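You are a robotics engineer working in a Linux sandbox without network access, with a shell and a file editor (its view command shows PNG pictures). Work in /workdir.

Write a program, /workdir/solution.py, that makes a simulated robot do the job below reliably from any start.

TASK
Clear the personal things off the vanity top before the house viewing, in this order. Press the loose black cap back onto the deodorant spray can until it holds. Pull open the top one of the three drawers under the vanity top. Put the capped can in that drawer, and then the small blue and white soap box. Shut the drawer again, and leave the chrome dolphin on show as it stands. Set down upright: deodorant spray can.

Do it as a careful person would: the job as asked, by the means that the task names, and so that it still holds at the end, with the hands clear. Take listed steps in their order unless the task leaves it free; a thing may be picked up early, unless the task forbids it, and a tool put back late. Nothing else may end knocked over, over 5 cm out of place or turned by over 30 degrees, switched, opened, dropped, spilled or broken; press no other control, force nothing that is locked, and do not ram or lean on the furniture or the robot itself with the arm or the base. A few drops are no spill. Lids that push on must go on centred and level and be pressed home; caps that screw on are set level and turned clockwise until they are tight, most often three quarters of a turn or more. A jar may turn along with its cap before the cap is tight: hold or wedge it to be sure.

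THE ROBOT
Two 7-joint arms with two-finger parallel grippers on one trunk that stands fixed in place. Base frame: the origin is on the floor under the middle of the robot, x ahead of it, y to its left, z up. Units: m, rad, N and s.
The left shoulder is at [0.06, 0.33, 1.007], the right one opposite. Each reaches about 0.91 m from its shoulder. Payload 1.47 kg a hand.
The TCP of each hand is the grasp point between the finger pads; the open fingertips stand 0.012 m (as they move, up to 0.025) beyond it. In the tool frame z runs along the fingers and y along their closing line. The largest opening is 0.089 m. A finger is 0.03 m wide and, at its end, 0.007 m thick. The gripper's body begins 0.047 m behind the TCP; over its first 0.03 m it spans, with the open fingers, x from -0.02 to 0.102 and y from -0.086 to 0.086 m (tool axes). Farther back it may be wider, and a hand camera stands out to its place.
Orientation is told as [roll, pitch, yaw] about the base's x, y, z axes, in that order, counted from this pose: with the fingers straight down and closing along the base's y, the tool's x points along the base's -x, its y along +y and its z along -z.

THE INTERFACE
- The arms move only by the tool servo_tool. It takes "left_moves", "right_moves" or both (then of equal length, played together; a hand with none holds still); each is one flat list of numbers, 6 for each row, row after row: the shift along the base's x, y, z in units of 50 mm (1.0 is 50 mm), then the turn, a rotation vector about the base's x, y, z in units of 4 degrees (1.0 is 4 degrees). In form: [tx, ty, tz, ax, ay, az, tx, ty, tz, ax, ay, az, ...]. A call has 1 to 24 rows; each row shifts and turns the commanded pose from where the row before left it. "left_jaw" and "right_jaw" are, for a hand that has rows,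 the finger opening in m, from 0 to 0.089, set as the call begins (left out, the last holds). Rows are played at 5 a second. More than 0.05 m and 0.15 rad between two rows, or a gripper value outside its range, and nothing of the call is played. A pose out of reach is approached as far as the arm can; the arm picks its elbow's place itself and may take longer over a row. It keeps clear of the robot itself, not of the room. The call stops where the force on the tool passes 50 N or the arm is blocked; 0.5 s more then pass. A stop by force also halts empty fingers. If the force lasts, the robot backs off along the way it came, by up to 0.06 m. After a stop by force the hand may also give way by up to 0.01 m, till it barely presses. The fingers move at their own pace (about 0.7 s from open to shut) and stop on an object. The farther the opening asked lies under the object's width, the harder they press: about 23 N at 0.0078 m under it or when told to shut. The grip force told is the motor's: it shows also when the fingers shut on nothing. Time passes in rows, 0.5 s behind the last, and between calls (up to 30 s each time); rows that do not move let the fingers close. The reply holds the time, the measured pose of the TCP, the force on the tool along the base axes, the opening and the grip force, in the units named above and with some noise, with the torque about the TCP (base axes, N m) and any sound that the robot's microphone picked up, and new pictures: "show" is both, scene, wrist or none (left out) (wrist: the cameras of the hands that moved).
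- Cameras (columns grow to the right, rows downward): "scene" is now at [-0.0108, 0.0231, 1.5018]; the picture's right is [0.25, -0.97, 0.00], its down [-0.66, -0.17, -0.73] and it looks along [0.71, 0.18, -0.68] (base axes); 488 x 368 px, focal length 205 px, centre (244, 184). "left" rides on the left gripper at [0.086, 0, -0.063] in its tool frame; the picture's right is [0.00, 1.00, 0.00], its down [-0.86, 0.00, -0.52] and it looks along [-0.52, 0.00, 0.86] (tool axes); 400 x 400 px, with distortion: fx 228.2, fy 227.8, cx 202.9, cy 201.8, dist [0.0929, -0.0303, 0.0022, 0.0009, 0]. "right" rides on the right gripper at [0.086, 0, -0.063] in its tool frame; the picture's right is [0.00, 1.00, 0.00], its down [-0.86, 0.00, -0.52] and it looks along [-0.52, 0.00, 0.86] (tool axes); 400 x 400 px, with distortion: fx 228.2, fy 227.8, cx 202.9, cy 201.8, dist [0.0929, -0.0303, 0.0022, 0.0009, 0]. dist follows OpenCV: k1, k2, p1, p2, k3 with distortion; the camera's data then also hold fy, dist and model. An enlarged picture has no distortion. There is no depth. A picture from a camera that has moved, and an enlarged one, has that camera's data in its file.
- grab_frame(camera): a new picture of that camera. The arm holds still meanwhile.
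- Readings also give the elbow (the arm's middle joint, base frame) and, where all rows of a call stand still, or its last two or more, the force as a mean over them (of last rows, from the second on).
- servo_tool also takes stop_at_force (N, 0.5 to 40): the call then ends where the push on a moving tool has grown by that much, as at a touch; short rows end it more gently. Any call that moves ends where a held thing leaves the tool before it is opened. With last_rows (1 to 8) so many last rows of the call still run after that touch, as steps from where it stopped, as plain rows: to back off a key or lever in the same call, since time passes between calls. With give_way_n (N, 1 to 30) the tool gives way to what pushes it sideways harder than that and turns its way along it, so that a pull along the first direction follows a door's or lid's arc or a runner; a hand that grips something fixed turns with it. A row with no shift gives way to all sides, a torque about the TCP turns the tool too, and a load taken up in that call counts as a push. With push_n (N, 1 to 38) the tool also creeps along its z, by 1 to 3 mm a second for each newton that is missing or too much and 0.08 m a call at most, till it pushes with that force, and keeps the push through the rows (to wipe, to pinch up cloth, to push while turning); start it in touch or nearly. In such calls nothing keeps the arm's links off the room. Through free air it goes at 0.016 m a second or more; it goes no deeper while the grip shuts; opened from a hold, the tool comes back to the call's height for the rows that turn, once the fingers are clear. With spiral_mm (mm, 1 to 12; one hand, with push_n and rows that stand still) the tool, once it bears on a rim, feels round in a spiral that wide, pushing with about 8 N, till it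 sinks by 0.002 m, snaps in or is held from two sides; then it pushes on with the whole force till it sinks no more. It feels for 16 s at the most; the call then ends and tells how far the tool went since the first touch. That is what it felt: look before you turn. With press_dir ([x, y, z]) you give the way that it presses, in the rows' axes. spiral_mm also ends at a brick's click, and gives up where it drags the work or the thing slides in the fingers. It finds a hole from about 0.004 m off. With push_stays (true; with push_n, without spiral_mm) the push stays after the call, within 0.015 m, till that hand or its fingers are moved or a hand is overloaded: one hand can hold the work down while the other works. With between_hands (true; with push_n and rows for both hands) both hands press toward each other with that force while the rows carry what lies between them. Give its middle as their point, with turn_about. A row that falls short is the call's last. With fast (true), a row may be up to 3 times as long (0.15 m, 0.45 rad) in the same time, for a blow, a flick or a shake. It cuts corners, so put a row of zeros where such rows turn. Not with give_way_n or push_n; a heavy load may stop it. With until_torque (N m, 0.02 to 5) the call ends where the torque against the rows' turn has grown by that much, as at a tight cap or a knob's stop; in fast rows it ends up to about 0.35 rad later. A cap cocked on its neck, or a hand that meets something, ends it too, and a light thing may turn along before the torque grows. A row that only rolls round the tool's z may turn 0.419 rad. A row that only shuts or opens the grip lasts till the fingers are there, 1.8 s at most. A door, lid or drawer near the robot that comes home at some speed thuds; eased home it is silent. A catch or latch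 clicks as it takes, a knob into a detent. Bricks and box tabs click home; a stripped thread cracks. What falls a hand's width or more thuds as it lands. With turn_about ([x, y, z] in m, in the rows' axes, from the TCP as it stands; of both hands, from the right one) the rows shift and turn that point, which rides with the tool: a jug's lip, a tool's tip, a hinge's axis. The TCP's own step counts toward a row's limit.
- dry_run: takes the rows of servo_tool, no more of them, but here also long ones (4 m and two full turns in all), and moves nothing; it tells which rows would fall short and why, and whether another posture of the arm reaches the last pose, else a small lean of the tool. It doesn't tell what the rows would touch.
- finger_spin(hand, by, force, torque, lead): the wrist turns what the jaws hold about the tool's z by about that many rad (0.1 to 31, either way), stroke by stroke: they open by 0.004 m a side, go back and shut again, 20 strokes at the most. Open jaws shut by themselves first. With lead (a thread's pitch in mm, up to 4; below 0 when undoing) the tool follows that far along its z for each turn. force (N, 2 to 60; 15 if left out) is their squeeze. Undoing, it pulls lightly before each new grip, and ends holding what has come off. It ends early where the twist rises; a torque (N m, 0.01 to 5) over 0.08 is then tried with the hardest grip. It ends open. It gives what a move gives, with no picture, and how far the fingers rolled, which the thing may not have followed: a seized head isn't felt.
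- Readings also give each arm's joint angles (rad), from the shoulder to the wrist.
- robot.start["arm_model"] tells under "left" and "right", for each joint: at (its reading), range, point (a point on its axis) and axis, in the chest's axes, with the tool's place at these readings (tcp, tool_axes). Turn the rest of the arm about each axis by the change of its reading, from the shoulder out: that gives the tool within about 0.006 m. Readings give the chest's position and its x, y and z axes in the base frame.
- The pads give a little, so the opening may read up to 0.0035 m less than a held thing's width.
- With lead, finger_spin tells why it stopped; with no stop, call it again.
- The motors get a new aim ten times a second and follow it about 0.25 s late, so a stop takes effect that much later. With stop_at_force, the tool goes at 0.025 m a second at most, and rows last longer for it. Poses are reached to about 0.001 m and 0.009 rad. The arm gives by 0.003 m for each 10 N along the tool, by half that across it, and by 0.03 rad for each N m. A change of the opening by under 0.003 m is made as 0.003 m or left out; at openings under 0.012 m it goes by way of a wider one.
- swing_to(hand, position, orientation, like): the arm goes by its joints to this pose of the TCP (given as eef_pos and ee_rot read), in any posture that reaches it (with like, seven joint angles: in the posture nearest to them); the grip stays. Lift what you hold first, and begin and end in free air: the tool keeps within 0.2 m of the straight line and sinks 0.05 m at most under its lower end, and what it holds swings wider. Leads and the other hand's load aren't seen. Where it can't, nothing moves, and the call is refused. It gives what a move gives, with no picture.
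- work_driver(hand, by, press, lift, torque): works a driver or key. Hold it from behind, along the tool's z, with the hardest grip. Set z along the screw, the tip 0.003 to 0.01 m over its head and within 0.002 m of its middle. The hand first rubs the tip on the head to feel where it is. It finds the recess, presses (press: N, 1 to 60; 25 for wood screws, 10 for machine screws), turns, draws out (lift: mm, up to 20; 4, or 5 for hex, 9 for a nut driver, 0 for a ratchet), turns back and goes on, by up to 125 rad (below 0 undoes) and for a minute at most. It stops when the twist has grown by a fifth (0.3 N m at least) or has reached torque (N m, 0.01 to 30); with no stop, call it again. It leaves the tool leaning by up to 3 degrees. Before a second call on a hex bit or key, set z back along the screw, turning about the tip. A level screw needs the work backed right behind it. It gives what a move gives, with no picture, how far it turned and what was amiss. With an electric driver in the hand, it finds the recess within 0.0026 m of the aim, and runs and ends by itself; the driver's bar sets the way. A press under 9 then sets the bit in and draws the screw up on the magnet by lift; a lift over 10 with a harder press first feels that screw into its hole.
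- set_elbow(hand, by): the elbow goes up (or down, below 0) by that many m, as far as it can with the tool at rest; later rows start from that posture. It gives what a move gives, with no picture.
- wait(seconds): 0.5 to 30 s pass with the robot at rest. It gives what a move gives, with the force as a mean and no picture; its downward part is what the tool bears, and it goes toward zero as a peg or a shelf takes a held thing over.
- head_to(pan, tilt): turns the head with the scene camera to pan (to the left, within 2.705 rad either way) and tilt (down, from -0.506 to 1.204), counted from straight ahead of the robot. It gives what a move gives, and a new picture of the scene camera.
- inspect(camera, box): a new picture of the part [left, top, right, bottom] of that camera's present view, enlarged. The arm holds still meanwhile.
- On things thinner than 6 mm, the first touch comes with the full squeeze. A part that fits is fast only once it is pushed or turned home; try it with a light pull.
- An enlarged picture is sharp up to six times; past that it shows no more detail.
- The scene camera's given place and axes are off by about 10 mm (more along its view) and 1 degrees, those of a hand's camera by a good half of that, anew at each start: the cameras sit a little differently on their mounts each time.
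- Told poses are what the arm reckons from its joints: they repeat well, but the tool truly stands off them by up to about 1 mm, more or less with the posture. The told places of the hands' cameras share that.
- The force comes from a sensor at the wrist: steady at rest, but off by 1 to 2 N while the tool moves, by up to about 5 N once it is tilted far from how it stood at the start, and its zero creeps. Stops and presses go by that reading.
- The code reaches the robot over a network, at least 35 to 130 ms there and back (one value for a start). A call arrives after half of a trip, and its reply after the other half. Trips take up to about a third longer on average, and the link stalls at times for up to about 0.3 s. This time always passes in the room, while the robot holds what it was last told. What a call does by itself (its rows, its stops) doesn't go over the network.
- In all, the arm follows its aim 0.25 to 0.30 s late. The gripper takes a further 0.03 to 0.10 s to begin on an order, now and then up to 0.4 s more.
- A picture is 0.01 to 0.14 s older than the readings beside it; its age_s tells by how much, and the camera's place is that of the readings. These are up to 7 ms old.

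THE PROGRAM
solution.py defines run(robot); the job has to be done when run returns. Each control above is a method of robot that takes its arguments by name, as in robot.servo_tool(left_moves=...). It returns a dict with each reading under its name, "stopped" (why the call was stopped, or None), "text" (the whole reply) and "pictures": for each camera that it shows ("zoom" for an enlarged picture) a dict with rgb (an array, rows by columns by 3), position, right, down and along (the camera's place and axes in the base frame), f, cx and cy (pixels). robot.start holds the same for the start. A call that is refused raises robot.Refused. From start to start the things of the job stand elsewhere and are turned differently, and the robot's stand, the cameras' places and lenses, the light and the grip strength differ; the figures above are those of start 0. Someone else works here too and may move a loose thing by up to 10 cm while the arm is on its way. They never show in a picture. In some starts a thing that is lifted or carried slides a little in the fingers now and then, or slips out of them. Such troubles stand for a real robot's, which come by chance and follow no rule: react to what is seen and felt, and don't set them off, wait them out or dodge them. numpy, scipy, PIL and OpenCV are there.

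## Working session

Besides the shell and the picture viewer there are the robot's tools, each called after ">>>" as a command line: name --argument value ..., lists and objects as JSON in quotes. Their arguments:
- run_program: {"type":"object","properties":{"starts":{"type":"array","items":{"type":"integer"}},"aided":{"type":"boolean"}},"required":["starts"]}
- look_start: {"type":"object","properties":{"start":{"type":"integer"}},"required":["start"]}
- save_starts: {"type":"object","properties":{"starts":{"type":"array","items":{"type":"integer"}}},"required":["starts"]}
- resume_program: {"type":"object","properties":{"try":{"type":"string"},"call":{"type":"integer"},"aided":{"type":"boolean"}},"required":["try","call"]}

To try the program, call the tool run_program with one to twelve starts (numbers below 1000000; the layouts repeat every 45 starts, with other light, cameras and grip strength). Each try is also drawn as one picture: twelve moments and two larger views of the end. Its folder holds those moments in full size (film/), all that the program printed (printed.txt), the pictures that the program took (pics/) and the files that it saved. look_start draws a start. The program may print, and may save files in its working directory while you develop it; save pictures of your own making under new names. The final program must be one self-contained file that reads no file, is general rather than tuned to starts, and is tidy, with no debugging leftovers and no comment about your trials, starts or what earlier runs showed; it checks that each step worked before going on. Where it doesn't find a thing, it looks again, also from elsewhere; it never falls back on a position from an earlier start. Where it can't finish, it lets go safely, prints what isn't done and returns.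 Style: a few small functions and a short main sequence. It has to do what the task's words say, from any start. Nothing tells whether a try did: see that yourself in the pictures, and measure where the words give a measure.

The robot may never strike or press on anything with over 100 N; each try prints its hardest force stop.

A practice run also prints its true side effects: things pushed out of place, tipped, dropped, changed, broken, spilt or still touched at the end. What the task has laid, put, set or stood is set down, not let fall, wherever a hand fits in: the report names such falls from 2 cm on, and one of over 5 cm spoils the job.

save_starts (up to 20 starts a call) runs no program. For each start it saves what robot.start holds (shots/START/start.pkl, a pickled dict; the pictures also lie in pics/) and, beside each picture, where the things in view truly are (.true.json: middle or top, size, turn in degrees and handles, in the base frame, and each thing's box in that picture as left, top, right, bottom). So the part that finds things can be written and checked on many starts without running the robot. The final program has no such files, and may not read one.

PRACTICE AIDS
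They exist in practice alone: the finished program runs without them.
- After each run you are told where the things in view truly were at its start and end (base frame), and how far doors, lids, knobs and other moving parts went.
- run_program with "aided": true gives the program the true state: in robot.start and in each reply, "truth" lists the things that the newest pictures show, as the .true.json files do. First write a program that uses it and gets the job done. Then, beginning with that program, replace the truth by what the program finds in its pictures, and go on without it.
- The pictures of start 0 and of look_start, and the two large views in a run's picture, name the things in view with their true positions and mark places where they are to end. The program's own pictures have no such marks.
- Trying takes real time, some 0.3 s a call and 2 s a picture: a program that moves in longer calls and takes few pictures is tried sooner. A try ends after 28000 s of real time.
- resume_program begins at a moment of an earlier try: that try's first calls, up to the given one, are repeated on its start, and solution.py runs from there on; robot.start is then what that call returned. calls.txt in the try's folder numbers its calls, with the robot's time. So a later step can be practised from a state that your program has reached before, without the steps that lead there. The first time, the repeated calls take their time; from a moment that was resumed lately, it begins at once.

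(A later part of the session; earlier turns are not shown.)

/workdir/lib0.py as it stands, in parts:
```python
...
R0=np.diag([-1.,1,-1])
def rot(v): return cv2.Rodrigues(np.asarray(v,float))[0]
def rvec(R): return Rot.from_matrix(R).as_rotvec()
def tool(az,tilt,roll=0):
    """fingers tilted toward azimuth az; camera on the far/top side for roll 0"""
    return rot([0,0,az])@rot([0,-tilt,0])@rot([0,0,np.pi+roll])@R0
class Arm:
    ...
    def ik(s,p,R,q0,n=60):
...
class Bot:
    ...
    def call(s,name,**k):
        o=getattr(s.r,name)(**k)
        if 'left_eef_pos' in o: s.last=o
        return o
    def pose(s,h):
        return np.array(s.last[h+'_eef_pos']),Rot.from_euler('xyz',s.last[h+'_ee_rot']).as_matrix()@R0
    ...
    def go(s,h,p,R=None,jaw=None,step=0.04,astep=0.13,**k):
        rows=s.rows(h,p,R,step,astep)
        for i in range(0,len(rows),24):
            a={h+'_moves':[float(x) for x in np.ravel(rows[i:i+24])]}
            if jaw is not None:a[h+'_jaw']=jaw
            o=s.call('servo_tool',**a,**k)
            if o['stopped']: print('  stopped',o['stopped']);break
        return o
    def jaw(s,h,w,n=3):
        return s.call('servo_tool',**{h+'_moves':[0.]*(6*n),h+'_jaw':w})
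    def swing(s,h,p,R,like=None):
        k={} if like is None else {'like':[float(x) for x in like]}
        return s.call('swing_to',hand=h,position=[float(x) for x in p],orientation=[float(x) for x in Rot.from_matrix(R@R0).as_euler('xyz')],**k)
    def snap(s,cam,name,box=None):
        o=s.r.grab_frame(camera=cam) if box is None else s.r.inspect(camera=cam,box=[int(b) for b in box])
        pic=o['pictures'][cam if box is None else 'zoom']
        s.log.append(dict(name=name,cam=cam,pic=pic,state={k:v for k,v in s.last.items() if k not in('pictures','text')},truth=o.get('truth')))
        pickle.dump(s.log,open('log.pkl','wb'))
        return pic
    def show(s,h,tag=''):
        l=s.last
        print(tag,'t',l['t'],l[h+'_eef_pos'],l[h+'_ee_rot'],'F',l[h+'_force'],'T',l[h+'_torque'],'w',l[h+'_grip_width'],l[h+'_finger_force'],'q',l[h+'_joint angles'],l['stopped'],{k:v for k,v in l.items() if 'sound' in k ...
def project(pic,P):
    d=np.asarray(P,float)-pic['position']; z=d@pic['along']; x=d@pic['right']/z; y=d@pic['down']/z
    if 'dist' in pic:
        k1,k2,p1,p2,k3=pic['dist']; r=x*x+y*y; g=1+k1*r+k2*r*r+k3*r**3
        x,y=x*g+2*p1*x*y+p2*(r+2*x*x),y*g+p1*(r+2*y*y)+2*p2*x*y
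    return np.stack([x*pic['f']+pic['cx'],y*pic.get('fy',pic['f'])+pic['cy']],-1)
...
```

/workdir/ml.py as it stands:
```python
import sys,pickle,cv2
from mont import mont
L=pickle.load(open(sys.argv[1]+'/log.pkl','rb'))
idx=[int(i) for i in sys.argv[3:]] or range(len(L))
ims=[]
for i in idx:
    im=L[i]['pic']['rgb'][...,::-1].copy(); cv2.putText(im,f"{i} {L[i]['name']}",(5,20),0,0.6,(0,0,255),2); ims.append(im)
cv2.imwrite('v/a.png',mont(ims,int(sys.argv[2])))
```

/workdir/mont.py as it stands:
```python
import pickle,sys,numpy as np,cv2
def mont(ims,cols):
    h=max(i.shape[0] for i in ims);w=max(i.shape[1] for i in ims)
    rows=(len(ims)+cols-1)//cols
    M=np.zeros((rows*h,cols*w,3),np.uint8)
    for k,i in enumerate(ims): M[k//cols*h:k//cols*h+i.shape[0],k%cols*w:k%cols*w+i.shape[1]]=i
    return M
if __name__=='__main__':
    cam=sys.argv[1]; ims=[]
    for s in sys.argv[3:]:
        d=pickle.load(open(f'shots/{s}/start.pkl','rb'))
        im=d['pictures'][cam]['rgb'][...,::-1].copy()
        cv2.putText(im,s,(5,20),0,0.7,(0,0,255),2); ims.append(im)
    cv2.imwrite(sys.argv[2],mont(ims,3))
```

View /workdir/v/a.png

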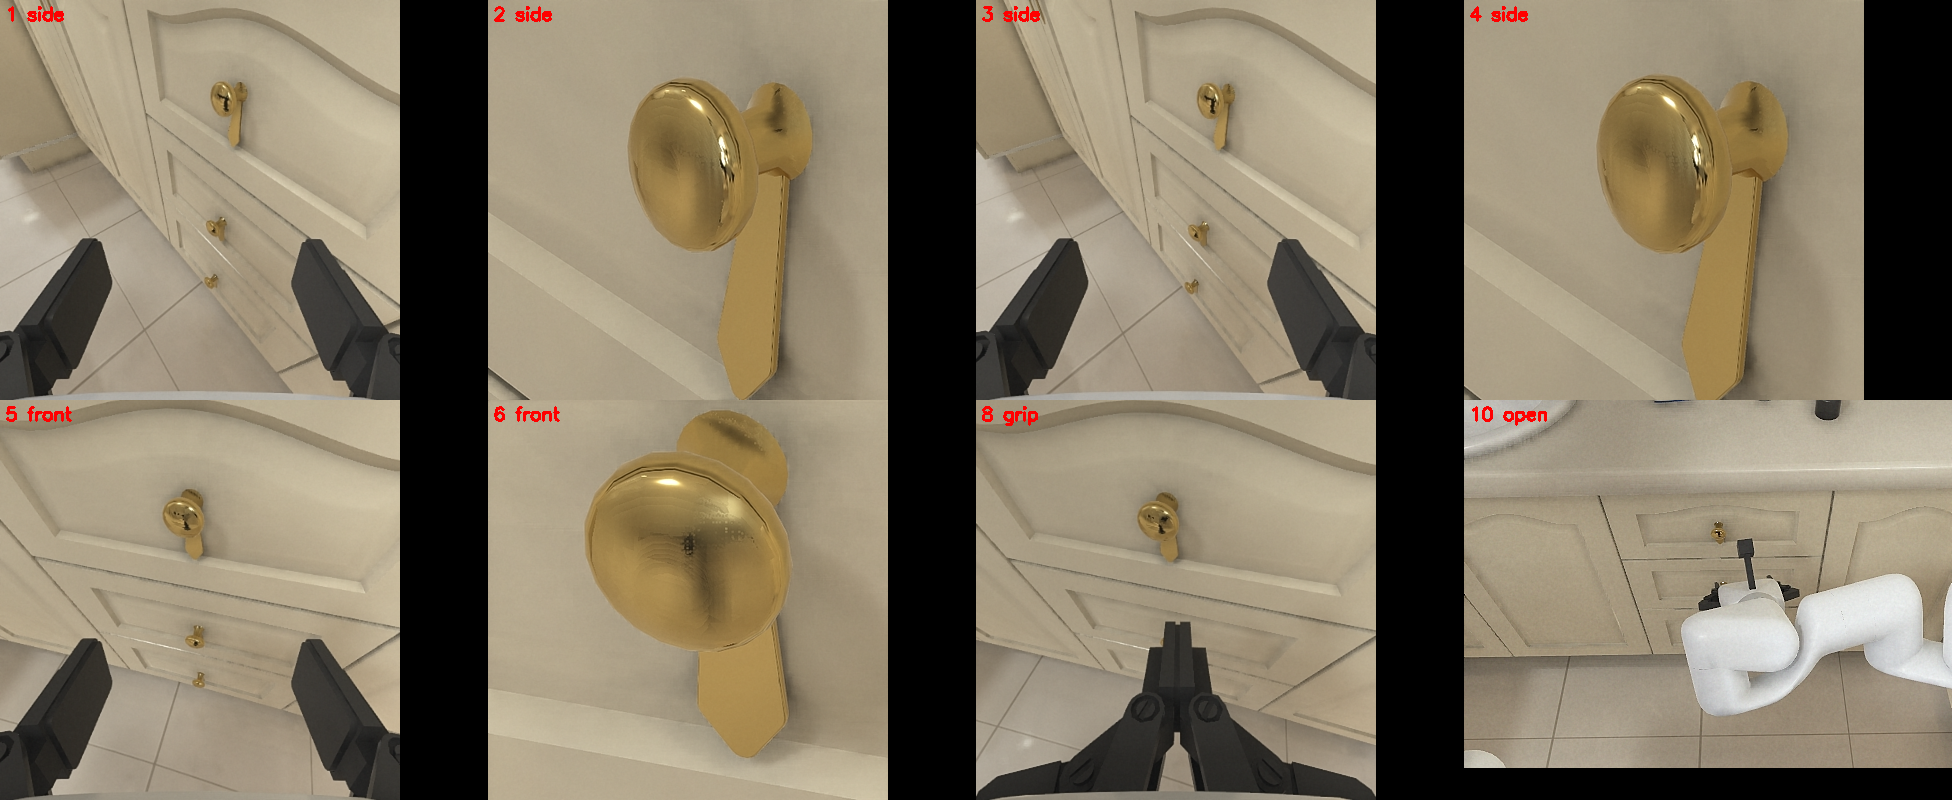

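```bash
cd /workdir; cat > fing.py <<'E'
import pickle,numpy as np,cv2
from lib0 import *
L=pickle.load(open('runs/006_start0/log.pkl','rb'))
im=L[5]['pic']['rgb'][200:400,::1,::-1]
im=np.clip(im.astype(float)*1.8,0,255).astype(np.uint8)
im=cv2.resize(im,None,fx=4,fy=4,interpolation=cv2.INTER_CUBIC)
cv2.imwrite('v/a.png',im)
for s in range(0,45,5):
    d=pickle.load(open(f'shots/{s}/start.pkl','rb'))
    for h in('left','right'):
        p=d['pictures'][h]; R=Rot.from_euler('xyz',d[h+'_ee_rot']).as_matrix()@R0
        print(s,h,(R.T@(p['position']-d[h+'_eef_pos'])).round(4),(R.T@p['along']).round(3),p['f'],p['fy'],p['cx'],p['cy'],p['dist'],d[h+'_grip_width'],d['pictures']['scene']['f'])
E
python3 fing.py
```

```text
0 left [ 0.0862  0.0004 -0.0629] [-0.519  0.002  0.855] 228.2 227.8 202.9 201.8 [ 0.0929 -0.0303  0.0022  0.0009  0.    ] 0.0888 204.8
0 right [ 0.0862 -0.0003 -0.0633] [-0.519  0.002  0.855] 228.2 227.8 202.9 201.8 [ 0.0929 -0.0303  0.0022  0.0009  0.    ] 0.0888 204.8
5 left [ 0.0864 -0.     -0.063 ] [-0.519  0.002  0.855] 228.2 227.8 202.9 201.8 [ 0.0929 -0.0303  0.0022  0.0009  0.    ] 0.0888 202.1
5 right [ 0.0857  0.0003 -0.0636] [-0.518  0.002  0.855] 228.2 227.8 202.9 201.8 [ 0.0929 -0.0303  0.0022  0.0009  0.    ] 0.0888 202.1
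10 left [ 0.0863  0.0004 -0.0628] [-0.517 -0.001  0.856] 228.2 227.8 202.9 201.8 [ 0.0929 -0.0303  0.0022  0.0009  0.    ] 0.0887 223.0
10 right [ 0.0857 -0.0002 -0.0632] [-0.518 -0.     0.856] 228.2 227.8 202.9 201.8 [ 0.0929 -0.0303  0.0022  0.0009  0.    ] 0.0887 223.0
15 left [ 0.0862  0.0001 -0.0634] [-0.517  0.001  0.856] 228.2 227.8 202.9 201.8 [ 0.0929 -0.0303  0.0022  0.0009  0.    ] 0.0888 248.9
15 right [ 0.0856  0.0001 -0.0633] [-0.518  0.     0.856] 228.2 227.8 202.9 201.8 [ 0.0929 -0.0303  0.0022  0.0009  0.    ] 0.0888 248.9
20 left [ 0.0862  0.     -0.0631] [-0.519 -0.     0.855] 228.2 227.8 202.9 201.8 [ 0.0929 -0.0303  0.0022  0.0009  0.    ] 0.0889 247.7
20 right [ 0.0858 -0.0001 -0.0632] [-0.519  0.     0.855] 228.2 227.8 202.9 201.8 [ 0.0929 -0.0303  0.0022  0.0009  0.    ] 0.0889 247.7
25 left [ 0.084   0.0003 -0.0596] [-0.517  0.     0.856] 228.2 227.8 202.9 201.8 [ 0.0929 -0.0303  0.0022  0.0009  0.    ] 0.0887 248.5
25 right [ 0.0855 -0.0002 -0.0634] [-0.517  0.001  0.856] 228.2 227.8 202.9 201.8 [ 0.0929 -0.0303  0.0022  0.0009  0.    ] 0.0887 248.5
30 left [ 0.0861 -0.0003 -0.0632] [-0.516  0.     0.856] 228.2 227.8 202.9 201.8 [ 0.0929 -0.0303  0.0022  0.0009  0.    ] 0.0888 192.9
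30 right [ 0.0867  0.0007 -0.0634] [-0.516  0.001  0.857] 228.2 227.8 202.9 201.8 [ 0.0929 -0.0303  0.0022  0.0009  0.    ] 0.0888 192.9
35 left [ 0.086  -0.0007 -0.063 ] [-0.516  0.002  0.856] 228.2 227.8 202.9 201.8 [ 0.0929 -0.0303  0.0022  0.0009  0.    ] 0.0887 193.1
35 right [ 0.0857  0.0007 -0.0622] [-0.516  0.001  0.857] 228.2 227.8 202.9 201.8 [ 0.0929 -0.0303  0.0022  0.0009  0.    ] 0.0887 193.1
40 left [ 0.0865 -0.0002 -0.0629] [-0.518 -0.001  0.856] 228.2 227.8 202.9 201.8 [ 0.0929 -0.0303  0.0022  0.0009  0.    ] 0.0889 189.2
40 right [ 0.0863  0.0005 -0.0633] [-0.518 -0.001  0.856] 228.2 227.8 202.9 201.8 [ 0.0929 -0.0303  0.0022  0.0009  0.    ] 0.0889 189.2
```

View /workdir/v/a.png

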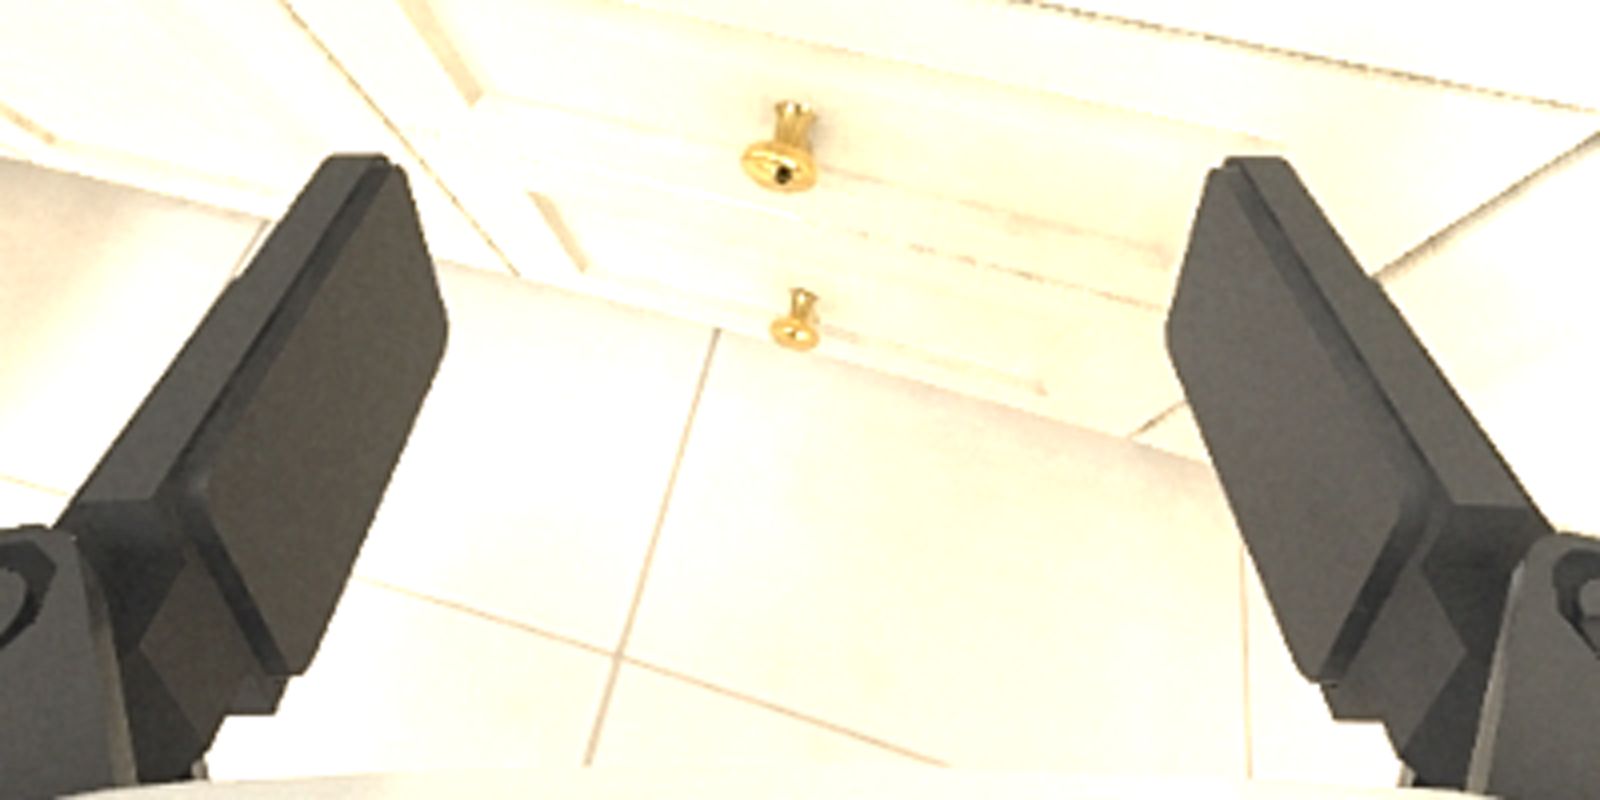

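```bash
cd /workdir; cat > cal0.py <<'E'
import pickle,json,numpy as np,cv2
from lib0 import *
from scipy.ndimage import map_coordinates
from scipy.optimize import least_squares
CAM_AT=np.array([0.086,0,-0.063]); a=np.arctan2(0.5178,0.8555)
CAM_AX=np.array([[0,1,0],[-np.cos(a),0,-np.sin(a)],[-np.sin(a),0,np.cos(a)]]).T
def toolcam(pic,e):
    A=CAM_AX@rot(e[3:]); d=dict(pic); d.update(position=CAM_AT+CAM_AX@e[:3],right=A[:,0],down=A[:,1],along=A[:,2]); return d
def edges(m):
    E=[((m[4],.0478,m[0]),(m[4],.0505,m[0])),((.010,.0444,m[1]),(-.010,.0444,m[1])),((m[2],.0444,.007),(m[2],.0444,-.020)),((m[4],m[3],-.005),(m[4],m[3],.009))]
    A=[];B=[]
    for sg in(1,-1):
        for k,(p,q) in enumerate(E):
            p=np.array(p)*[1,sg,1];q=np.array(q)*[1,sg,1]
            n=4 if k==0 else 10
            for t in np.linspace(0,1,n): A.append(p+(q-p)*t);B.append(-sg*(q-p)/np.linalg.norm(q-p)*1e-4)
    return np.array(A),np.array(B)
def pn(pic,e,m):
    A,B=edges(m);c=toolcam(pic,e);u=project(c,A);t=project(c,A+B)-u;t/=np.linalg.norm(t,axis=1)[:,None]
    return u,np.c_[t[:,1],-t[:,0]]
def samp(g,u): return map_coordinates(g,[u[...,1]-.5,u[...,0]-.5],order=1,mode='nearest')
def calib(pic,m):
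    g=cv2.GaussianBlur(pic['rgb'].mean(2),(0,0),0.7)
    lg=np.log(g+15)
    best=None;sm=cv2.GaussianBlur(lg,(0,0),1.5)
    for dz in np.arange(-.012,.0121,.003):
        u,n=pn(pic,np.array([0,0,dz,0,0,0.]),m)
        sh=np.stack(np.meshgrid(np.arange(-32,33,2),np.arange(-32,33,2)),-1).reshape(-1,1,2)
        sc=(samp(sm,u+sh+3*n)-samp(sm,u+sh-3*n)).mean(1);k=sc.argmax()
        if best is None or sc[k]>best[0]: best=(sc[k],dz,sh[k,0])
    e=np.array([-best[2][0]*.1/228,-best[2][1]*.1/228,best[1],0,0,0])
    for r in(6,3,2):
        u,n=pn(pic,e,m);s=np.arange(-r,r+.01,.1)
        U=u[:,None]+s[None,:,None]*n[:,None]
        gr=samp(g,U+.7*n[:,None])-samp(g,U-.7*n[:,None])
        w=np.maximum(gr-0.6*gr.max(1,keepdims=True),0)+1e-9
        tg=u+((w*s).sum(1)/w.sum(1))[:,None]*n
        f=lambda e:np.r_[((pn(pic,e,m)[0]-tg)*n).sum(1)/0.3,e[:3]/.004,e[3:]/.007]
        o=least_squares(f,e,loss='soft_l1',x_scale=.001);e=o.x
    return e,tg,n,np.abs(o.fun[:-6]).mean()*.3,best[0]
M=np.array([.012,.0115,-.014,.0515,.015])
if __name__=='__main__':
    m=M.copy()
    P=[pickle.load(open(f'shots/{s}/start.pkl','rb'))['pictures'][h] for s in range(45) for h in('left','right')]
    for it in range(3):
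        R=[calib(p,m) for p in P];E=np.array([r[0] for r in R])
        print(m.round(5),(E.mean(0)*1e3).round(2),(E.std(0)*1e3).round(2),np.round(np.sort([r[3] for r in R])[[0,45,-3,-1]],2),np.round(np.sort([r[4] for r in R])[[0,45,-1]],2))
        from scipy.sparse import lil_matrix
        N=len(R[0][1])
        def f(x):
            mm=x[:5];return np.concatenate([np.r_[((pn(p,x[5+6*i:11+6*i],mm)[0]-r[1])*r[2]).sum(1)/.3,x[5+6*i:8+6*i]/.003,x[8+6*i:11+6*i]/.006] for i,(p,r) in enumerate(zip(P,R))])
        S=lil_matrix((90*(N+6),545),dtype=int);S[:,:5]=1
        for i in range(90):S[i*(N+6):(i+1)*(N+6),5+6*i:11+6*i]=1
        o=least_squares(f,np.r_[m,E.ravel()],jac_sparsity=S,x_scale=.001,max_nfev=12);m=o.x[:5]
    print(m.round(5))
E
time python3 cal0.py
```

```text
[ 0.012   0.0115 -0.014   0.0515  0.015 ] [  0.37  -1.78   0.08 -13.83  -0.81   0.56] [ 3.56  3.7   6.55 12.46  8.97  7.18] [0.31 0.49 0.71 1.01] [0.27 0.55 0.7 ]
[ 0.01258  0.01254 -0.01598  0.05096  0.01493] [ 0.35  0.24  0.64  3.73 -1.04  0.52] [3.25 3.79 6.24 7.45 8.18 9.08] [0.07 0.23 0.69 0.84] [0.25 0.57 0.7 ]
[ 0.01274  0.01238 -0.01501  0.05093  0.01602] [ 0.36 -0.39 -0.01  5.67 -0.94  0.07] [3.2  3.54 6.53 5.72 9.03 6.48] [0.08 0.22 0.49 0.82] [0.26 0.58 0.73]
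[ 0.01245  0.01215 -0.01477  0.05073  0.01653]
real	1m23.790s
user	1m21.957s
sys	0m1.604s
```

```bash
cd /workdir; cat > cal1.py <<'E'
from cal0 import *
from mont import mont
m=np.array([0.01245,0.01215,-0.01477,0.05073,0.01653])
P=[pickle.load(open(f'shots/{s}/start.pkl','rb'))['pictures'][h] for s in range(15) for h in('left','right')]
R=[calib(p,m) for p in P]
o=np.argsort([r[3] for r in R]);ims=[]
for i in [o[0],o[15],o[-1]]:
    im=cv2.resize(P[i]['rgb'][210:390,40:360,::-1],None,fx=3,fy=3)
    for u,n in zip(R[i][1],R[i][2]):
        a=(u-[40,210])*3;cv2.circle(im,tuple(a.astype(int)),2,(0,0,255),-1);cv2.line(im,tuple(a.astype(int)),tuple((a+n*10).astype(int)),(0,255,0))
    ims.append(im[:,:480]);print(R[i][0].round(4),R[i][3])
cv2.imwrite('v/a.png',mont(ims,3))
E
python3 cal1.py
```

```text
[ 0.001  -0.0016 -0.0003  0.018   0.0012 -0.0039] 0.06436670470472593
[-0.0008 -0.0031  0.0023  0.0022 -0.0055  0.0022] 0.20920136443676188
[ 0.0076 -0.0034 -0.0022  0.0006 -0.0141 -0.0009] 0.42844851357451746
```

View /workdir/v/a.png

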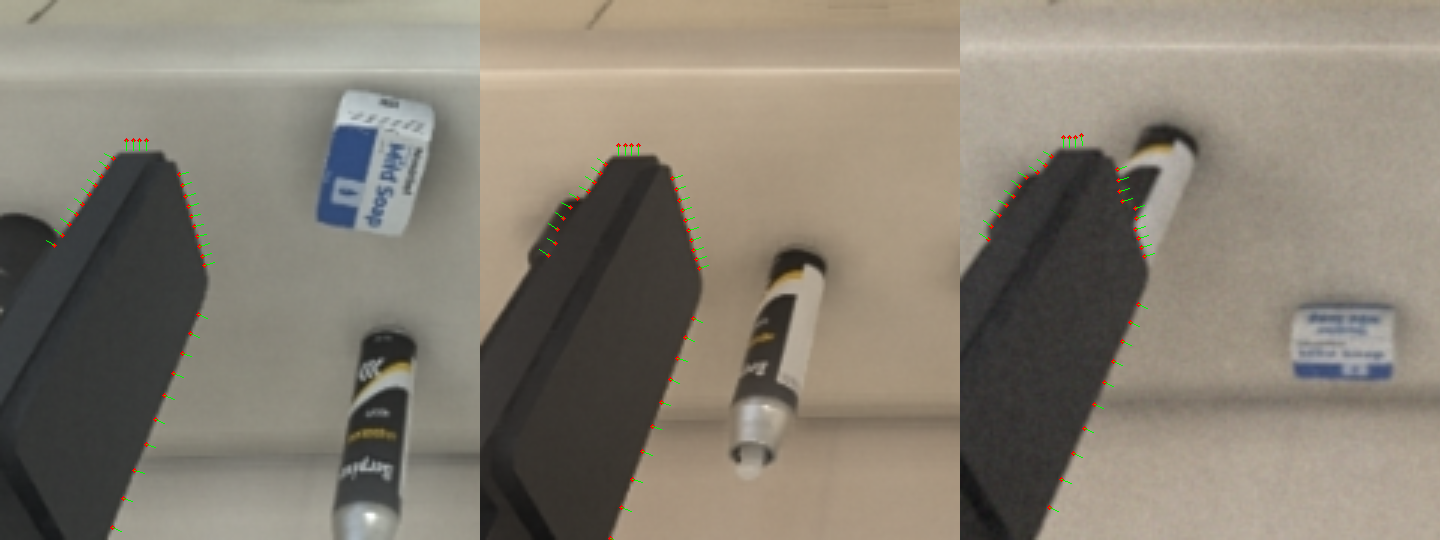

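```bash
cd /workdir; sed -i 's/E=\[((m\[4\],.0478,m\[0\]),(m\[4\],.0505,m\[0\]))/E=[((m[4],.0497,m[0]),(m[4],.0470,m[0]))/; s/^M=np.array.*/M=np.array([0.0115,0.0120,-0.01477,0.05073,0.015])/' cal0.py; sed -i 's/x_scale=.001,max_nfev=12/x_scale=.001,max_nfev=15,loss="soft_l1"/' cal0.py; time python3 cal0.py
```

```text
[ 0.0115   0.012   -0.01477  0.05073  0.015  ] [ -0.16  -4.49   2.25 -41.56   2.13  -1.14] [ 3.49  3.69  6.31 14.19 12.82  6.44] [0.46 0.62 0.92 0.98] [0.3  0.68 0.83]
[ 0.01117  0.01233 -0.01516  0.05109  0.01522] [ 0.15 -1.15  0.57 -4.68 -0.34 -0.56] [3.33 3.36 6.39 6.52 7.21 6.58] [0.1  0.19 0.65 0.85] [0.33 0.69 0.85]
[ 0.01099  0.01231 -0.01579  0.05116  0.01485] [ 0.19  0.04  0.36  3.75 -0.65 -0.41] [3.33 3.37 6.35 6.09 6.97 6.58] [0.06 0.13 0.59 0.86] [0.33 0.69 0.84]
[ 0.01099  0.01232 -0.01585  0.05116  0.01479]
real	1m25.143s
user	1m22.237s
sys	0m2.944s
```

```bash
cd /workdir; sed -i 's/^M=np.array.*/M=np.array([0.01099,0.01232,-0.01585,0.05116,0.01479])/' cal0.py; cat > geo.py <<'E'
from cal0 import *
from mont import mont
def fix(pic,e):
    A=np.array([pic['right'],pic['down'],pic['along']]).T;B=A@rot(e[3:]);d=dict(pic)
    d.update(position=pic['position']+A@e[:3],right=B[:,0],down=B[:,1],along=B[:,2]);return d
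def rect(pic,o,U,V,ur,vr,res,tick=0.05):
    us=np.arange(ur[0],ur[1],res*np.sign(ur[1]-ur[0]));vs=np.arange(vr[0],vr[1],res*np.sign(vr[1]-vr[0]))
    P=np.array(o)+us[None,:,None]*np.array(U)+vs[:,None,None]*np.array(V)
    uv=(project(pic,P)-.5).astype(np.float32)
    im=cv2.remap(pic['rgb'][...,::-1].copy(),uv[...,0],uv[...,1],cv2.INTER_CUBIC)
    for i,u in enumerate(us):
        if abs(u/tick-round(u/tick))<res/tick/2: im[::4,i]=(0,0,255);cv2.putText(im,f'{u*100:.0f}',(i+1,10),0,.35,(0,0,160))
    for i,v in enumerate(vs):
        if abs(v/tick-round(v/tick))<res/tick/2: im[i,::4]=(0,0,255);cv2.putText(im,f'{v*100:.0f}',(1,i-1),0,.35,(0,0,160))
    return im
def tri(obs):
    A=np.zeros((3,3));b=np.zeros(3)
    for pic,uv in obs:
        d=ray(pic,uv)[0];d/=np.linalg.norm(d);Q=np.eye(3)-np.outer(d,d);A+=Q;b+=Q@pic['position']
    p=np.linalg.solve(A,b);return p,[np.round(project(c,p)-uv,1) for c,uv in obs]
if __name__=='__main__':
    L5=pickle.load(open('runs/005_start0/log.pkl','rb'));L6=pickle.load(open('runs/006_start0/log.pkl','rb'))
    for l in [L5[4],L5[6],L5[10],L6[1],L6[5]]: 
        r=calib(l['pic'],M);print((r[0]*1e3).round(1),r[3])
    e=calib(L5[10]['pic'],M)[0]
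    K=np.array([.632,.06,.68])
    print('nozzle',project(fix(L5[7]['pic'],e),[.84,-.035,1.004]),project(fix(L5[9]['pic'],e),[.84,-.035,1.004]),'knob',project(fix(L6[2]['pic'],e),K),project(fix(L6[6]['pic'],e),K))
    print('stem foot',tri([(fix(L6[2]['pic'],e),(286,130)),(fix(L6[6]['pic'],e),(244,64))]))
    print('plate tip',tri([(fix(L6[2]['pic'],e),(258,398)),(fix(L6[6]['pic'],e),(257,356))]))
    a=rect(fix(L5[4]['pic'],e),[.632,.06,.85],[0,1,0],[1,0,0],(.4,-.6),(.5,-.08),.00125)
    b=rect(fix(L5[10]['pic'],e),[.655,.06,0],[0,1,0],[0,0,1],(.3,-.3),(.88,.3),.00125)
    cv2.imwrite('v/a.png',np.hstack([a[:460],b[:460]]))
E
python3 geo.py
```

```text
[ 1.1  6.8  0.2 -0.8 -4.6 -2.3] 0.07731914098000213
[ 1.   6.8  0.2 -0.6 -4.1 -2.4] 0.06680773212435828
[ 0.8  6.6  0.2 -1.9 -2.5 -2.7] 0.07585931782739071
[ 0.9  6.6  0.2 -2.6 -3.3 -2.6] 0.10403465051928792
[ 0.9  6.7  0.2 -1.7 -2.9 -2.7] 0.07420103451174757
nozzle [181.90409176 254.94279903] [213.54899222 317.19154805] knob [204.40990308 162.36292359] [199.48565388 148.96287673]
stem foot (array([0.65262015, 0.05924108, 0.68053643]), [array([ 0.2, -0.2]), array([-0.1,  0.4])])
plate tip (array([0.65577942, 0.06054862, 0.61626389]), [array([-1.6,  1.8]), array([ 0.8, -2.7])])
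```

View /workdir/v/a.png

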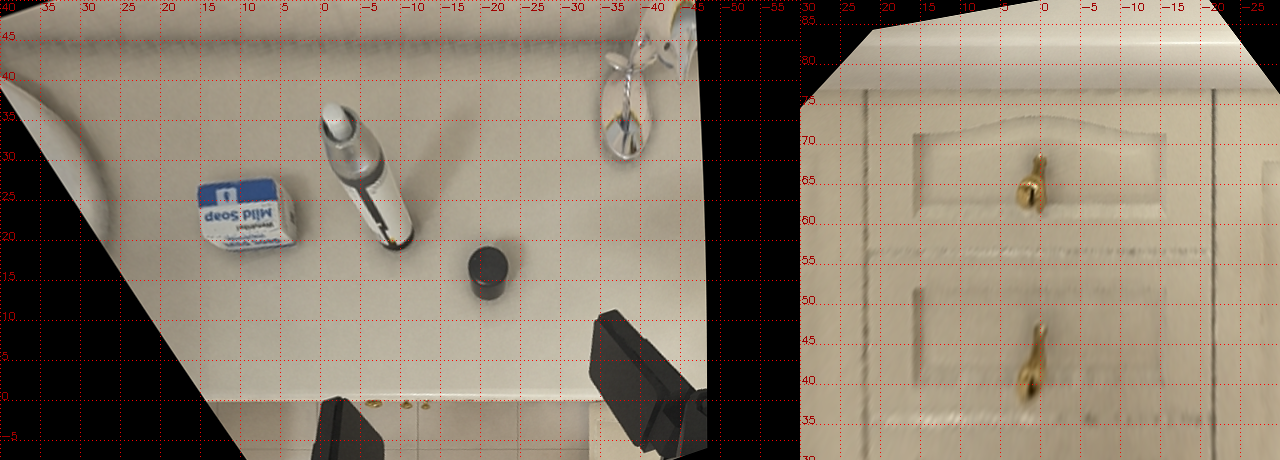

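```bash
cd /workdir; cat > t1.py <<'E'
from geo import *
import re,ast
S=pickle.load(open('shots/0/start.pkl','rb'));arm=Arm(S,'right')
for run in('005','006'):
    prev=None
    for l in open(f'runs/{run}_start0/printed.txt'):
        m=re.match(r' t [\d.]+ (\[.*?\]) (\[.*?\]) F.* q (\[.*?\])',l)
        if not m: continue
        p,r,q=[np.array(ast.literal_eval(x)) for x in m.groups()];R=Rot.from_euler('xyz',r).as_matrix()@R0
        if prev is not None:
            qq=prev[2];w=rvec(R@prev[1].T)
            for t in np.linspace(0,1,15)[1:]: qq,ok=arm.ik(prev[0]+(p-prev[0])*t,rot(w*t)@prev[1],qq)
            if np.linalg.norm(p-prev[0])>0.03: print(q,(qq-q).round(2),ok,(arm.fk(q)[0]-p).round(4),(arm.fk(qq)[2][3]-arm.fk(q)[2][3]).round(3))
        prev=(p,R,q)
pic=json.load(open('runs/005_start0/pics/023_scene.json'));pic={k:np.array(v) for k,v in pic.items()};pic['rgb']=cv2.imread('runs/005_start0/pics/023_scene.png')[...,::-1]
a=rect(pic,[0,0,.74],[0,1,0],[1,0,0],(.6,-.6),(.4,-.25),.0015)
cv2.imwrite('v/a.png',np.hstack([cv2.resize(pic['rgb'][...,::-1],(574,433)),a[:433]]))
E
python3 t1.py
```

```text
[ 0.241  0.414  0.122  1.607 -0.316  0.232  0.3  ] [ 0.01 -0.   -0.01  0.    0.   -0.   -0.  ] True [ 0.0002 -0.0006  0.0003] [-0.     0.001 -0.   ]
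[ 0.237  0.679  0.166  1.288 -0.297  0.237  0.211] [-0.  0.  0.  0. -0. -0.  0.] True [ 0.0003 -0.0007  0.001 ] [ 0. -0. -0.]
[ 0.407 -0.45   0.058  2.503 -0.513  0.22   0.618] [ 0.02 -0.   -0.02 -0.   -0.03  0.01  0.02] True [-0.0001  0.0008 -0.0007] [ 0.001 -0.003 -0.   ]
[-0.597 -0.665  1.232  2.803 -0.613 -0.353  1.223] [-0.   -0.   -0.   -0.   -0.03 -0.    0.02] True [ 0.0001 -0.0006 -0.0002] [-0.     0.001 -0.001]
[ 2.69  -1.503 -2.543  2.225 -0.728 -1.051 -0.866] [ 0.08  0.05 -0.06 -0.01 -0.   -0.05  0.09] True [-0.0003  0.0002 -0.0005] [0.007 0.019 0.012]
[ 3.061 -2.018 -1.895  1.841 -0.089 -1.559 -1.389] [-0.04  0.02 -0.01  0.    0.01 -0.    0.01] False [ 0.0007 -0.0005  0.0001] [ 0.004 -0.01   0.006]
[ 3.06  -1.869 -1.756  1.969  0.363 -1.655 -1.382] [-0.04  0.02 -0.01  0.    0.01  0.03  0.02] False [-0.0006  0.0002 -0.0002] [ 0.002 -0.01   0.004]
[ 2.461 -1.223 -1.288  2.494  1.218 -1.182 -1.798] [ 0.1  -0.29  0.06 -0.03 -0.09 -0.25 -0.14] True [ 0.0004 -0.0006  0.0001] [ 0.029  0.013 -0.078]
[ 0.272  0.497  0.564  1.714 -0.3    1.023  0.941] [ 2.75 -1.81 -2.17 -0.59  2.12 -2.65 -2.7 ] False [-0.0002 -0.0004  0.0002] [ 0.123 -0.056 -0.163]
[ 0.431  0.976  0.333  1.688 -0.536  0.569  1.087] [-0.01  0.    0.01 -0.   -0.01  0.    0.01] True [ 0.0009 -0.0008  0.0001] [ 0.001 -0.001 -0.001]
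[ 0.517  1.4    0.244  1.361 -0.586  0.454  1.098] [ 0.   -0.   -0.01  0.    0.01 -0.01 -0.01] True [ 0.0001 -0.0006 -0.0003] [-0.001  0.001  0.001]
[ 0.264  0.405  0.599  1.548 -0.234  1.258  0.895] [-0.01  0.    0.01 -0.   -0.01  0.    0.  ] True [-0.0007  0.0005  0.0001] [ 0.001 -0.    -0.   ]
```

View /workdir/v/a.png

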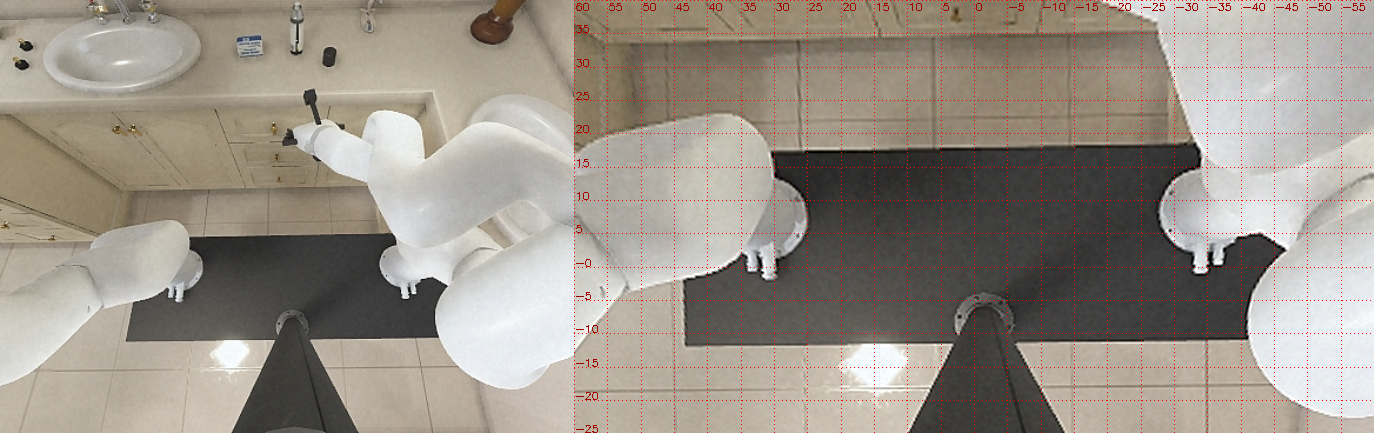

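```bash
cd /workdir; cat > solution.py <<'E'
import sys; sys.path.insert(0,'/workdir')
from lib0 import *
def zoom_at(b,cam,P,half,name):
    pic=b.r.grab_frame(camera=cam)['pictures'][cam]
    u,v=project(pic,P); return b.snap(cam,name,[u-half,v-half,u+half,v+half])
def run(robot):
    b=Bot(robot)
    T={t['name']:t for t in robot.start['truth']}
    K=np.array(T['vanity top drawer']['handles'][0])
    for h,sg in(('left',1),):
        arm=Arm(robot.start,h)
        p=np.array([0.33,sg*0.45,1.2]); R=tool(sg*0.3,0.3)
        q,ok=arm.ik(p,R,[0,-0.3,0,1.7,0,1.6,0])
        o=b.swing(h,p,R,q)
    o=b.call('head_to',pan=0.0,tilt=0.9)
    h='right';pi=np.pi
    R=tool(0,0.62,pi)
    b.go(h,K+[-0.12,0,0.15],R,jaw=0.06); b.show(h)
    b.go(h,K+[-0.05,0,0.04],R); b.show(h)
    b.snap(h,'front')
    b.go(h,K+[0.02,0,0.0]-R[:,2]*0.0,R,stop_at_force=4); b.show(h,'touch')
    b.go(h,K+[-0.005,0,0.0],R); b.show(h)
    b.jaw(h,0.0,3); b.show(h,'grip')
    b.snap(h,'grip')
    for i in range(4):
        p,R=b.pose(h)
        b.go(h,p+[-0.065,0,0],step=0.012,astep=0.07); b.show(h,'pull')
    b.snap(h,'grip')
    b.jaw(h,0.089,3); b.show(h)
    p,R=b.pose(h)
    b.go(h,p+[-0.03,0,0.02]); b.show(h)
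    b.go(h,p+[-0.03,0,0.25]); b.show(h); b.snap(h,'in')
    b.go(h,K+[-0.3,-0.3,0.35],tool(0,0.,pi/2)); b.show(h); b.snap(h,'in')
    b.snap('scene','open'); zoom_at(b,'scene',K+[-0.1,0,0],70,'open')
    b.go(h,K+[-0.15,-0.1,0.25],tool(0.3,0.3)); b.show(h); b.snap(h,'in')
    b.go(h,K+[-0.15,0.1,0.25],tool(0.0,0.,1.2)); b.show(h); b.snap(h,'in')
    b.go(h,K+[-0.13,0,0.2],tool(0,0.0,pi/2),jaw=0.0); b.show(h)
    b.go(h,K+[-0.13,0,0.0],stop_at_force=4); b.show(h); b.snap(h,'in')
    b.go(h,K+[-0.13,0,-0.2],stop_at_force=4); b.show(h,'floor'); b.snap('scene','open')
    b.go(h,K+[-0.13,0,0.3]); b.show(h)
    print(b.r.grab_frame(camera='scene')['truth'])
E
```

```text
(no output)
```

>>> run_program --starts '[0]' --aided true

```text
start 0: the program ran to its end; ended at 52 s after 34 calls; force stops 0; side effects: none; picture: runs/007_start0/film.png
truly, at the start (base frame, m): deodorant can middle [0.84, -0.035, 0.927], turned 92.0 degrees; vanity top drawer middle [0.793, 0.06, 0.638], slid to 0.0 (shut 0.0, open 0.293); soap box middle [0.851, 0.136, 0.867], turned 96.0 degrees
truly, at the end (base frame, m): deodorant can middle [0.84, -0.035, 0.927], turned 92.0 degrees; vanity top drawer middle [0.536, 0.06, 0.638], slid to 0.2571 (shut 0.0, open 0.293); vanity top drawer top [0.596, 0.06, 0.596], turned -90.0 degrees; soap box middle [0.851, 0.136, 0.867], turned 96.0 degrees; lid middle [0.78, -0.15, 0.871], turned 180.0 degrees; makeup brush middle [0.578, 0.018, 0.612], turned -2.0 degrees; makeup brush middle [0.667, -0.066, 0.612], turned -6.0 degrees
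truly, parts that move: vanity top drawer slides from 0 (shut) to 293 (open) mm: 0 at the start, 0 to 258.7 on the way, 257.1 at the end; vanity middle drawer slides from 0 (shut) to 293 (open) mm: 0 at the start, 0 to 0 on the way, 0 at the end
9] [-0.002, -0.005, -1.571] F [-0.1, -0.2, 0.0] T [0.02, -0.02, -0.01] w 0.0888 0.0 q [1.447, -1.009, -0.716, 2.389, -0.59, 1.621, -0.59] None {}
 t 33.5 [0.4834, -0.0399, 0.9304] [0.002, 0.3, -2.84] F [-0.8, 0.4, 0.2] T [-0.05, -0.11, -0.04] w 0.0888 0.1 q [1.709, 0.023, -1.086, 2.236, -0.133, 0.614, 0.422] None {}
 t 35.8 [0.4814, 0.1605, 0.9301] [0.002, 0.0, -1.941] F [-0.4, 0.0, 0.4] T [0.0, -0.07, -0.01] w 0.0888 0.0 q [1.227, 0.733, -0.586, 1.208, 0.391, 1.311, -0.536] None {}
 t 37.2 [0.502, 0.0595, 0.8796] [-0.002, 0.003, -1.572] F [0.0, 0.0, 0.1] T [-0.01, -0.01, -0.01] w 0.0 18.7 q [1.206, 0.557, -0.599, 1.641, 0.356, 1.054, -1.07] None {}
 t 45.8 [0.5018, 0.0602, 0.6805] [-0.002, 0.003, -1.574] F [-0.3, -0.2, 0.0] T [0.03, -0.06, 0.0] w 0.0 19.0 q [1.101, 0.909, -0.433, 1.665, 0.553, 0.691, -1.187] None {}
  stopped stopped in row 3 (right hand): the force on the tool changed by as much as was asked; the commanded pose now lies on the row's line, as far along as the tool got
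floor t 49.3 [0.5021, 0.0599, 0.6205] [-0.003, 0.002, -1.574] F [-0.1, -0.3, 0.8] T [-0.04, -0.03, -0.01] w 0.0 19.2 q [1.045, 1.045, -0.363, 1.595, 0.572, 0.609, -1.196] stopped in row 3 (right hand): the force on the tool changed by as much as was asked; the commanded pose now lies on the row's line, as far along as the tool got {}
 t 51.8 [0.5013, 0.0604, 0.9791] [-0.002, 0.003, -1.574] F [-0.1, 0.3, -0.3] T [-0.04, -0.01, -0.01] w 0.0 19.2 q [1.182, 0.464, -0.597, 1.471, 0.269, 1.288, -1.009] None {}
[{'name': 'deodorant can', 'centre': [0.84, -0.035, 0.927], 'size': [0.048, 0.048, 0.154], 'yaw': 92.0, 'tilt': 0, 'foot_top_z': [0.85, 1.004]}, {'name': 'vanity top drawer', 'centre': [0.536, 0.06, 0.638], 'handles': [[0.374, 0.06, 0.68]], 'moves': 'slides', 'axis': [-1.0, 0.0, 0.0], 'now': 0.2571, 'shut_open': [0.0, 0.293]}, {'name': 'vanity top drawer', 'top': [0.596, 0.06, 0.596], 'size': [0.354, 0.327], 'yaw': -90.0}, {'name': 'soap box', 'centre': [0.851, 0.136, 0.867], 'size': [0.092, 0.062, 0.034], 'yaw': 96.0, 'tilt': 0, 'foot_top_z': [0.85, 0.884]}, {'name': 'lid', 'centre': [0.78, -0.15, 0.871], 'size': [0.048, 0.048, 0.043], 'yaw': 180.0, 'tilt': 0, 'foot_top_z': [0.85, 0.893]}, {'name': 'makeup brush', 'centre': [0.578, 0.018, 0.612], 'size': [0.173, 0.031, 0.031], 'yaw': -2.0, 'tilt': 0, 'foot_top_z': [0.596, 0.627]}, {'name': 'makeup brush', 'centre': [0.667, -0.066, 0.612], 'size': [0.173, 0.031, 0.031], 'yaw': -6.0, 'tilt': 0, 'foot_top_z': [0.596, 0.627]}]
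```

```bash
cd /workdir; head -c 2000 runs/007_start0/printed.txt | cut -c1-140; python3 ml.py runs/007_start0 4 0 1 3 6 7 8 9 10
```

```text
 t 7.7 [0.5128, 0.0595, 0.8307] [-0.007, -0.619, 0.0] F [-0.6, -0.1, 0.7] T [0.02, -0.02, 0.0] w 0.06 0.0 q [1.248, 0.475, -0.51, 2.056, -0.
 t 9.2 [0.5814, 0.0598, 0.7189] [0.005, -0.62, 0.003] F [-0.1, -0.1, 0.5] T [0.02, 0.03, 0.0] w 0.06 0.0 q [1.073, 0.873, -0.473, 1.794, -0.
  stopped stopped in row 3 (right hand): the force on the tool changed by as much as was asked; the commanded pose now lies on the row's lin
touch t 12.6 [0.6294, 0.0604, 0.6913] [0.007, -0.62, -0.005] F [-2.3, -0.1, 1.0] T [0.02, -0.08, 0.04] w 0.06 0.1 q [0.923, 1.012, -0.38, 1.
 t 13.5 [0.6276, 0.0608, 0.6813] [-0.003, -0.62, 0.002] F [-0.7, -0.1, 0.1] T [0.02, -0.08, 0.0] w 0.06 0.0 q [0.934, 1.037, -0.389, 1.576, 
grip t 15.1 [0.627, 0.0601, 0.6809] [-0.005, -0.62, 0.002] F [-1.7, 0.2, -0.1] T [-0.01, -0.09, 0.0] w 0.03 23.1 q [0.934, 1.037, -0.389, 1.
pull t 17.0 [0.5635, 0.06, 0.681] [-0.002, -0.621, 0.0] F [1.8, 1.2, 0.1] T [0.08, -0.06, 0.02] w 0.03 22.9 q [1.147, 0.967, -0.534, 1.794, 
pull t 18.8 [0.4985, 0.06, 0.6809] [-0.002, -0.62, 0.0] F [0.6, -0.1, 0.1] T [0.14, -0.08, 0.08] w 0.03 22.6 q [1.374, 0.925, -0.661, 1.974,
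pull t 20.6 [0.4339, 0.06, 0.6812] [-0.002, -0.62, -0.002] F [1.2, 0.8, 0.2] T [0.11, -0.05, -0.09] w 0.03 22.7 q [1.595, 0.895, -0.754, 2.1
pull t 22.4 [0.3685, 0.0601, 0.6811] [-0.003, -0.62, 0.0] F [0.8, 0.2, -0.2] T [0.01, -0.09, -0.05] w 0.03 23.1 q [1.819, 0.871, -0.813, 2.2
 t 24.3 [0.369, 0.0602, 0.6808] [-0.003, -0.62, 0.0] F [-0.7, -0.1, 0.2] T [0.01, -0.06, 0.0] w 0.0888 0.2 q [1.815, 0.87
```

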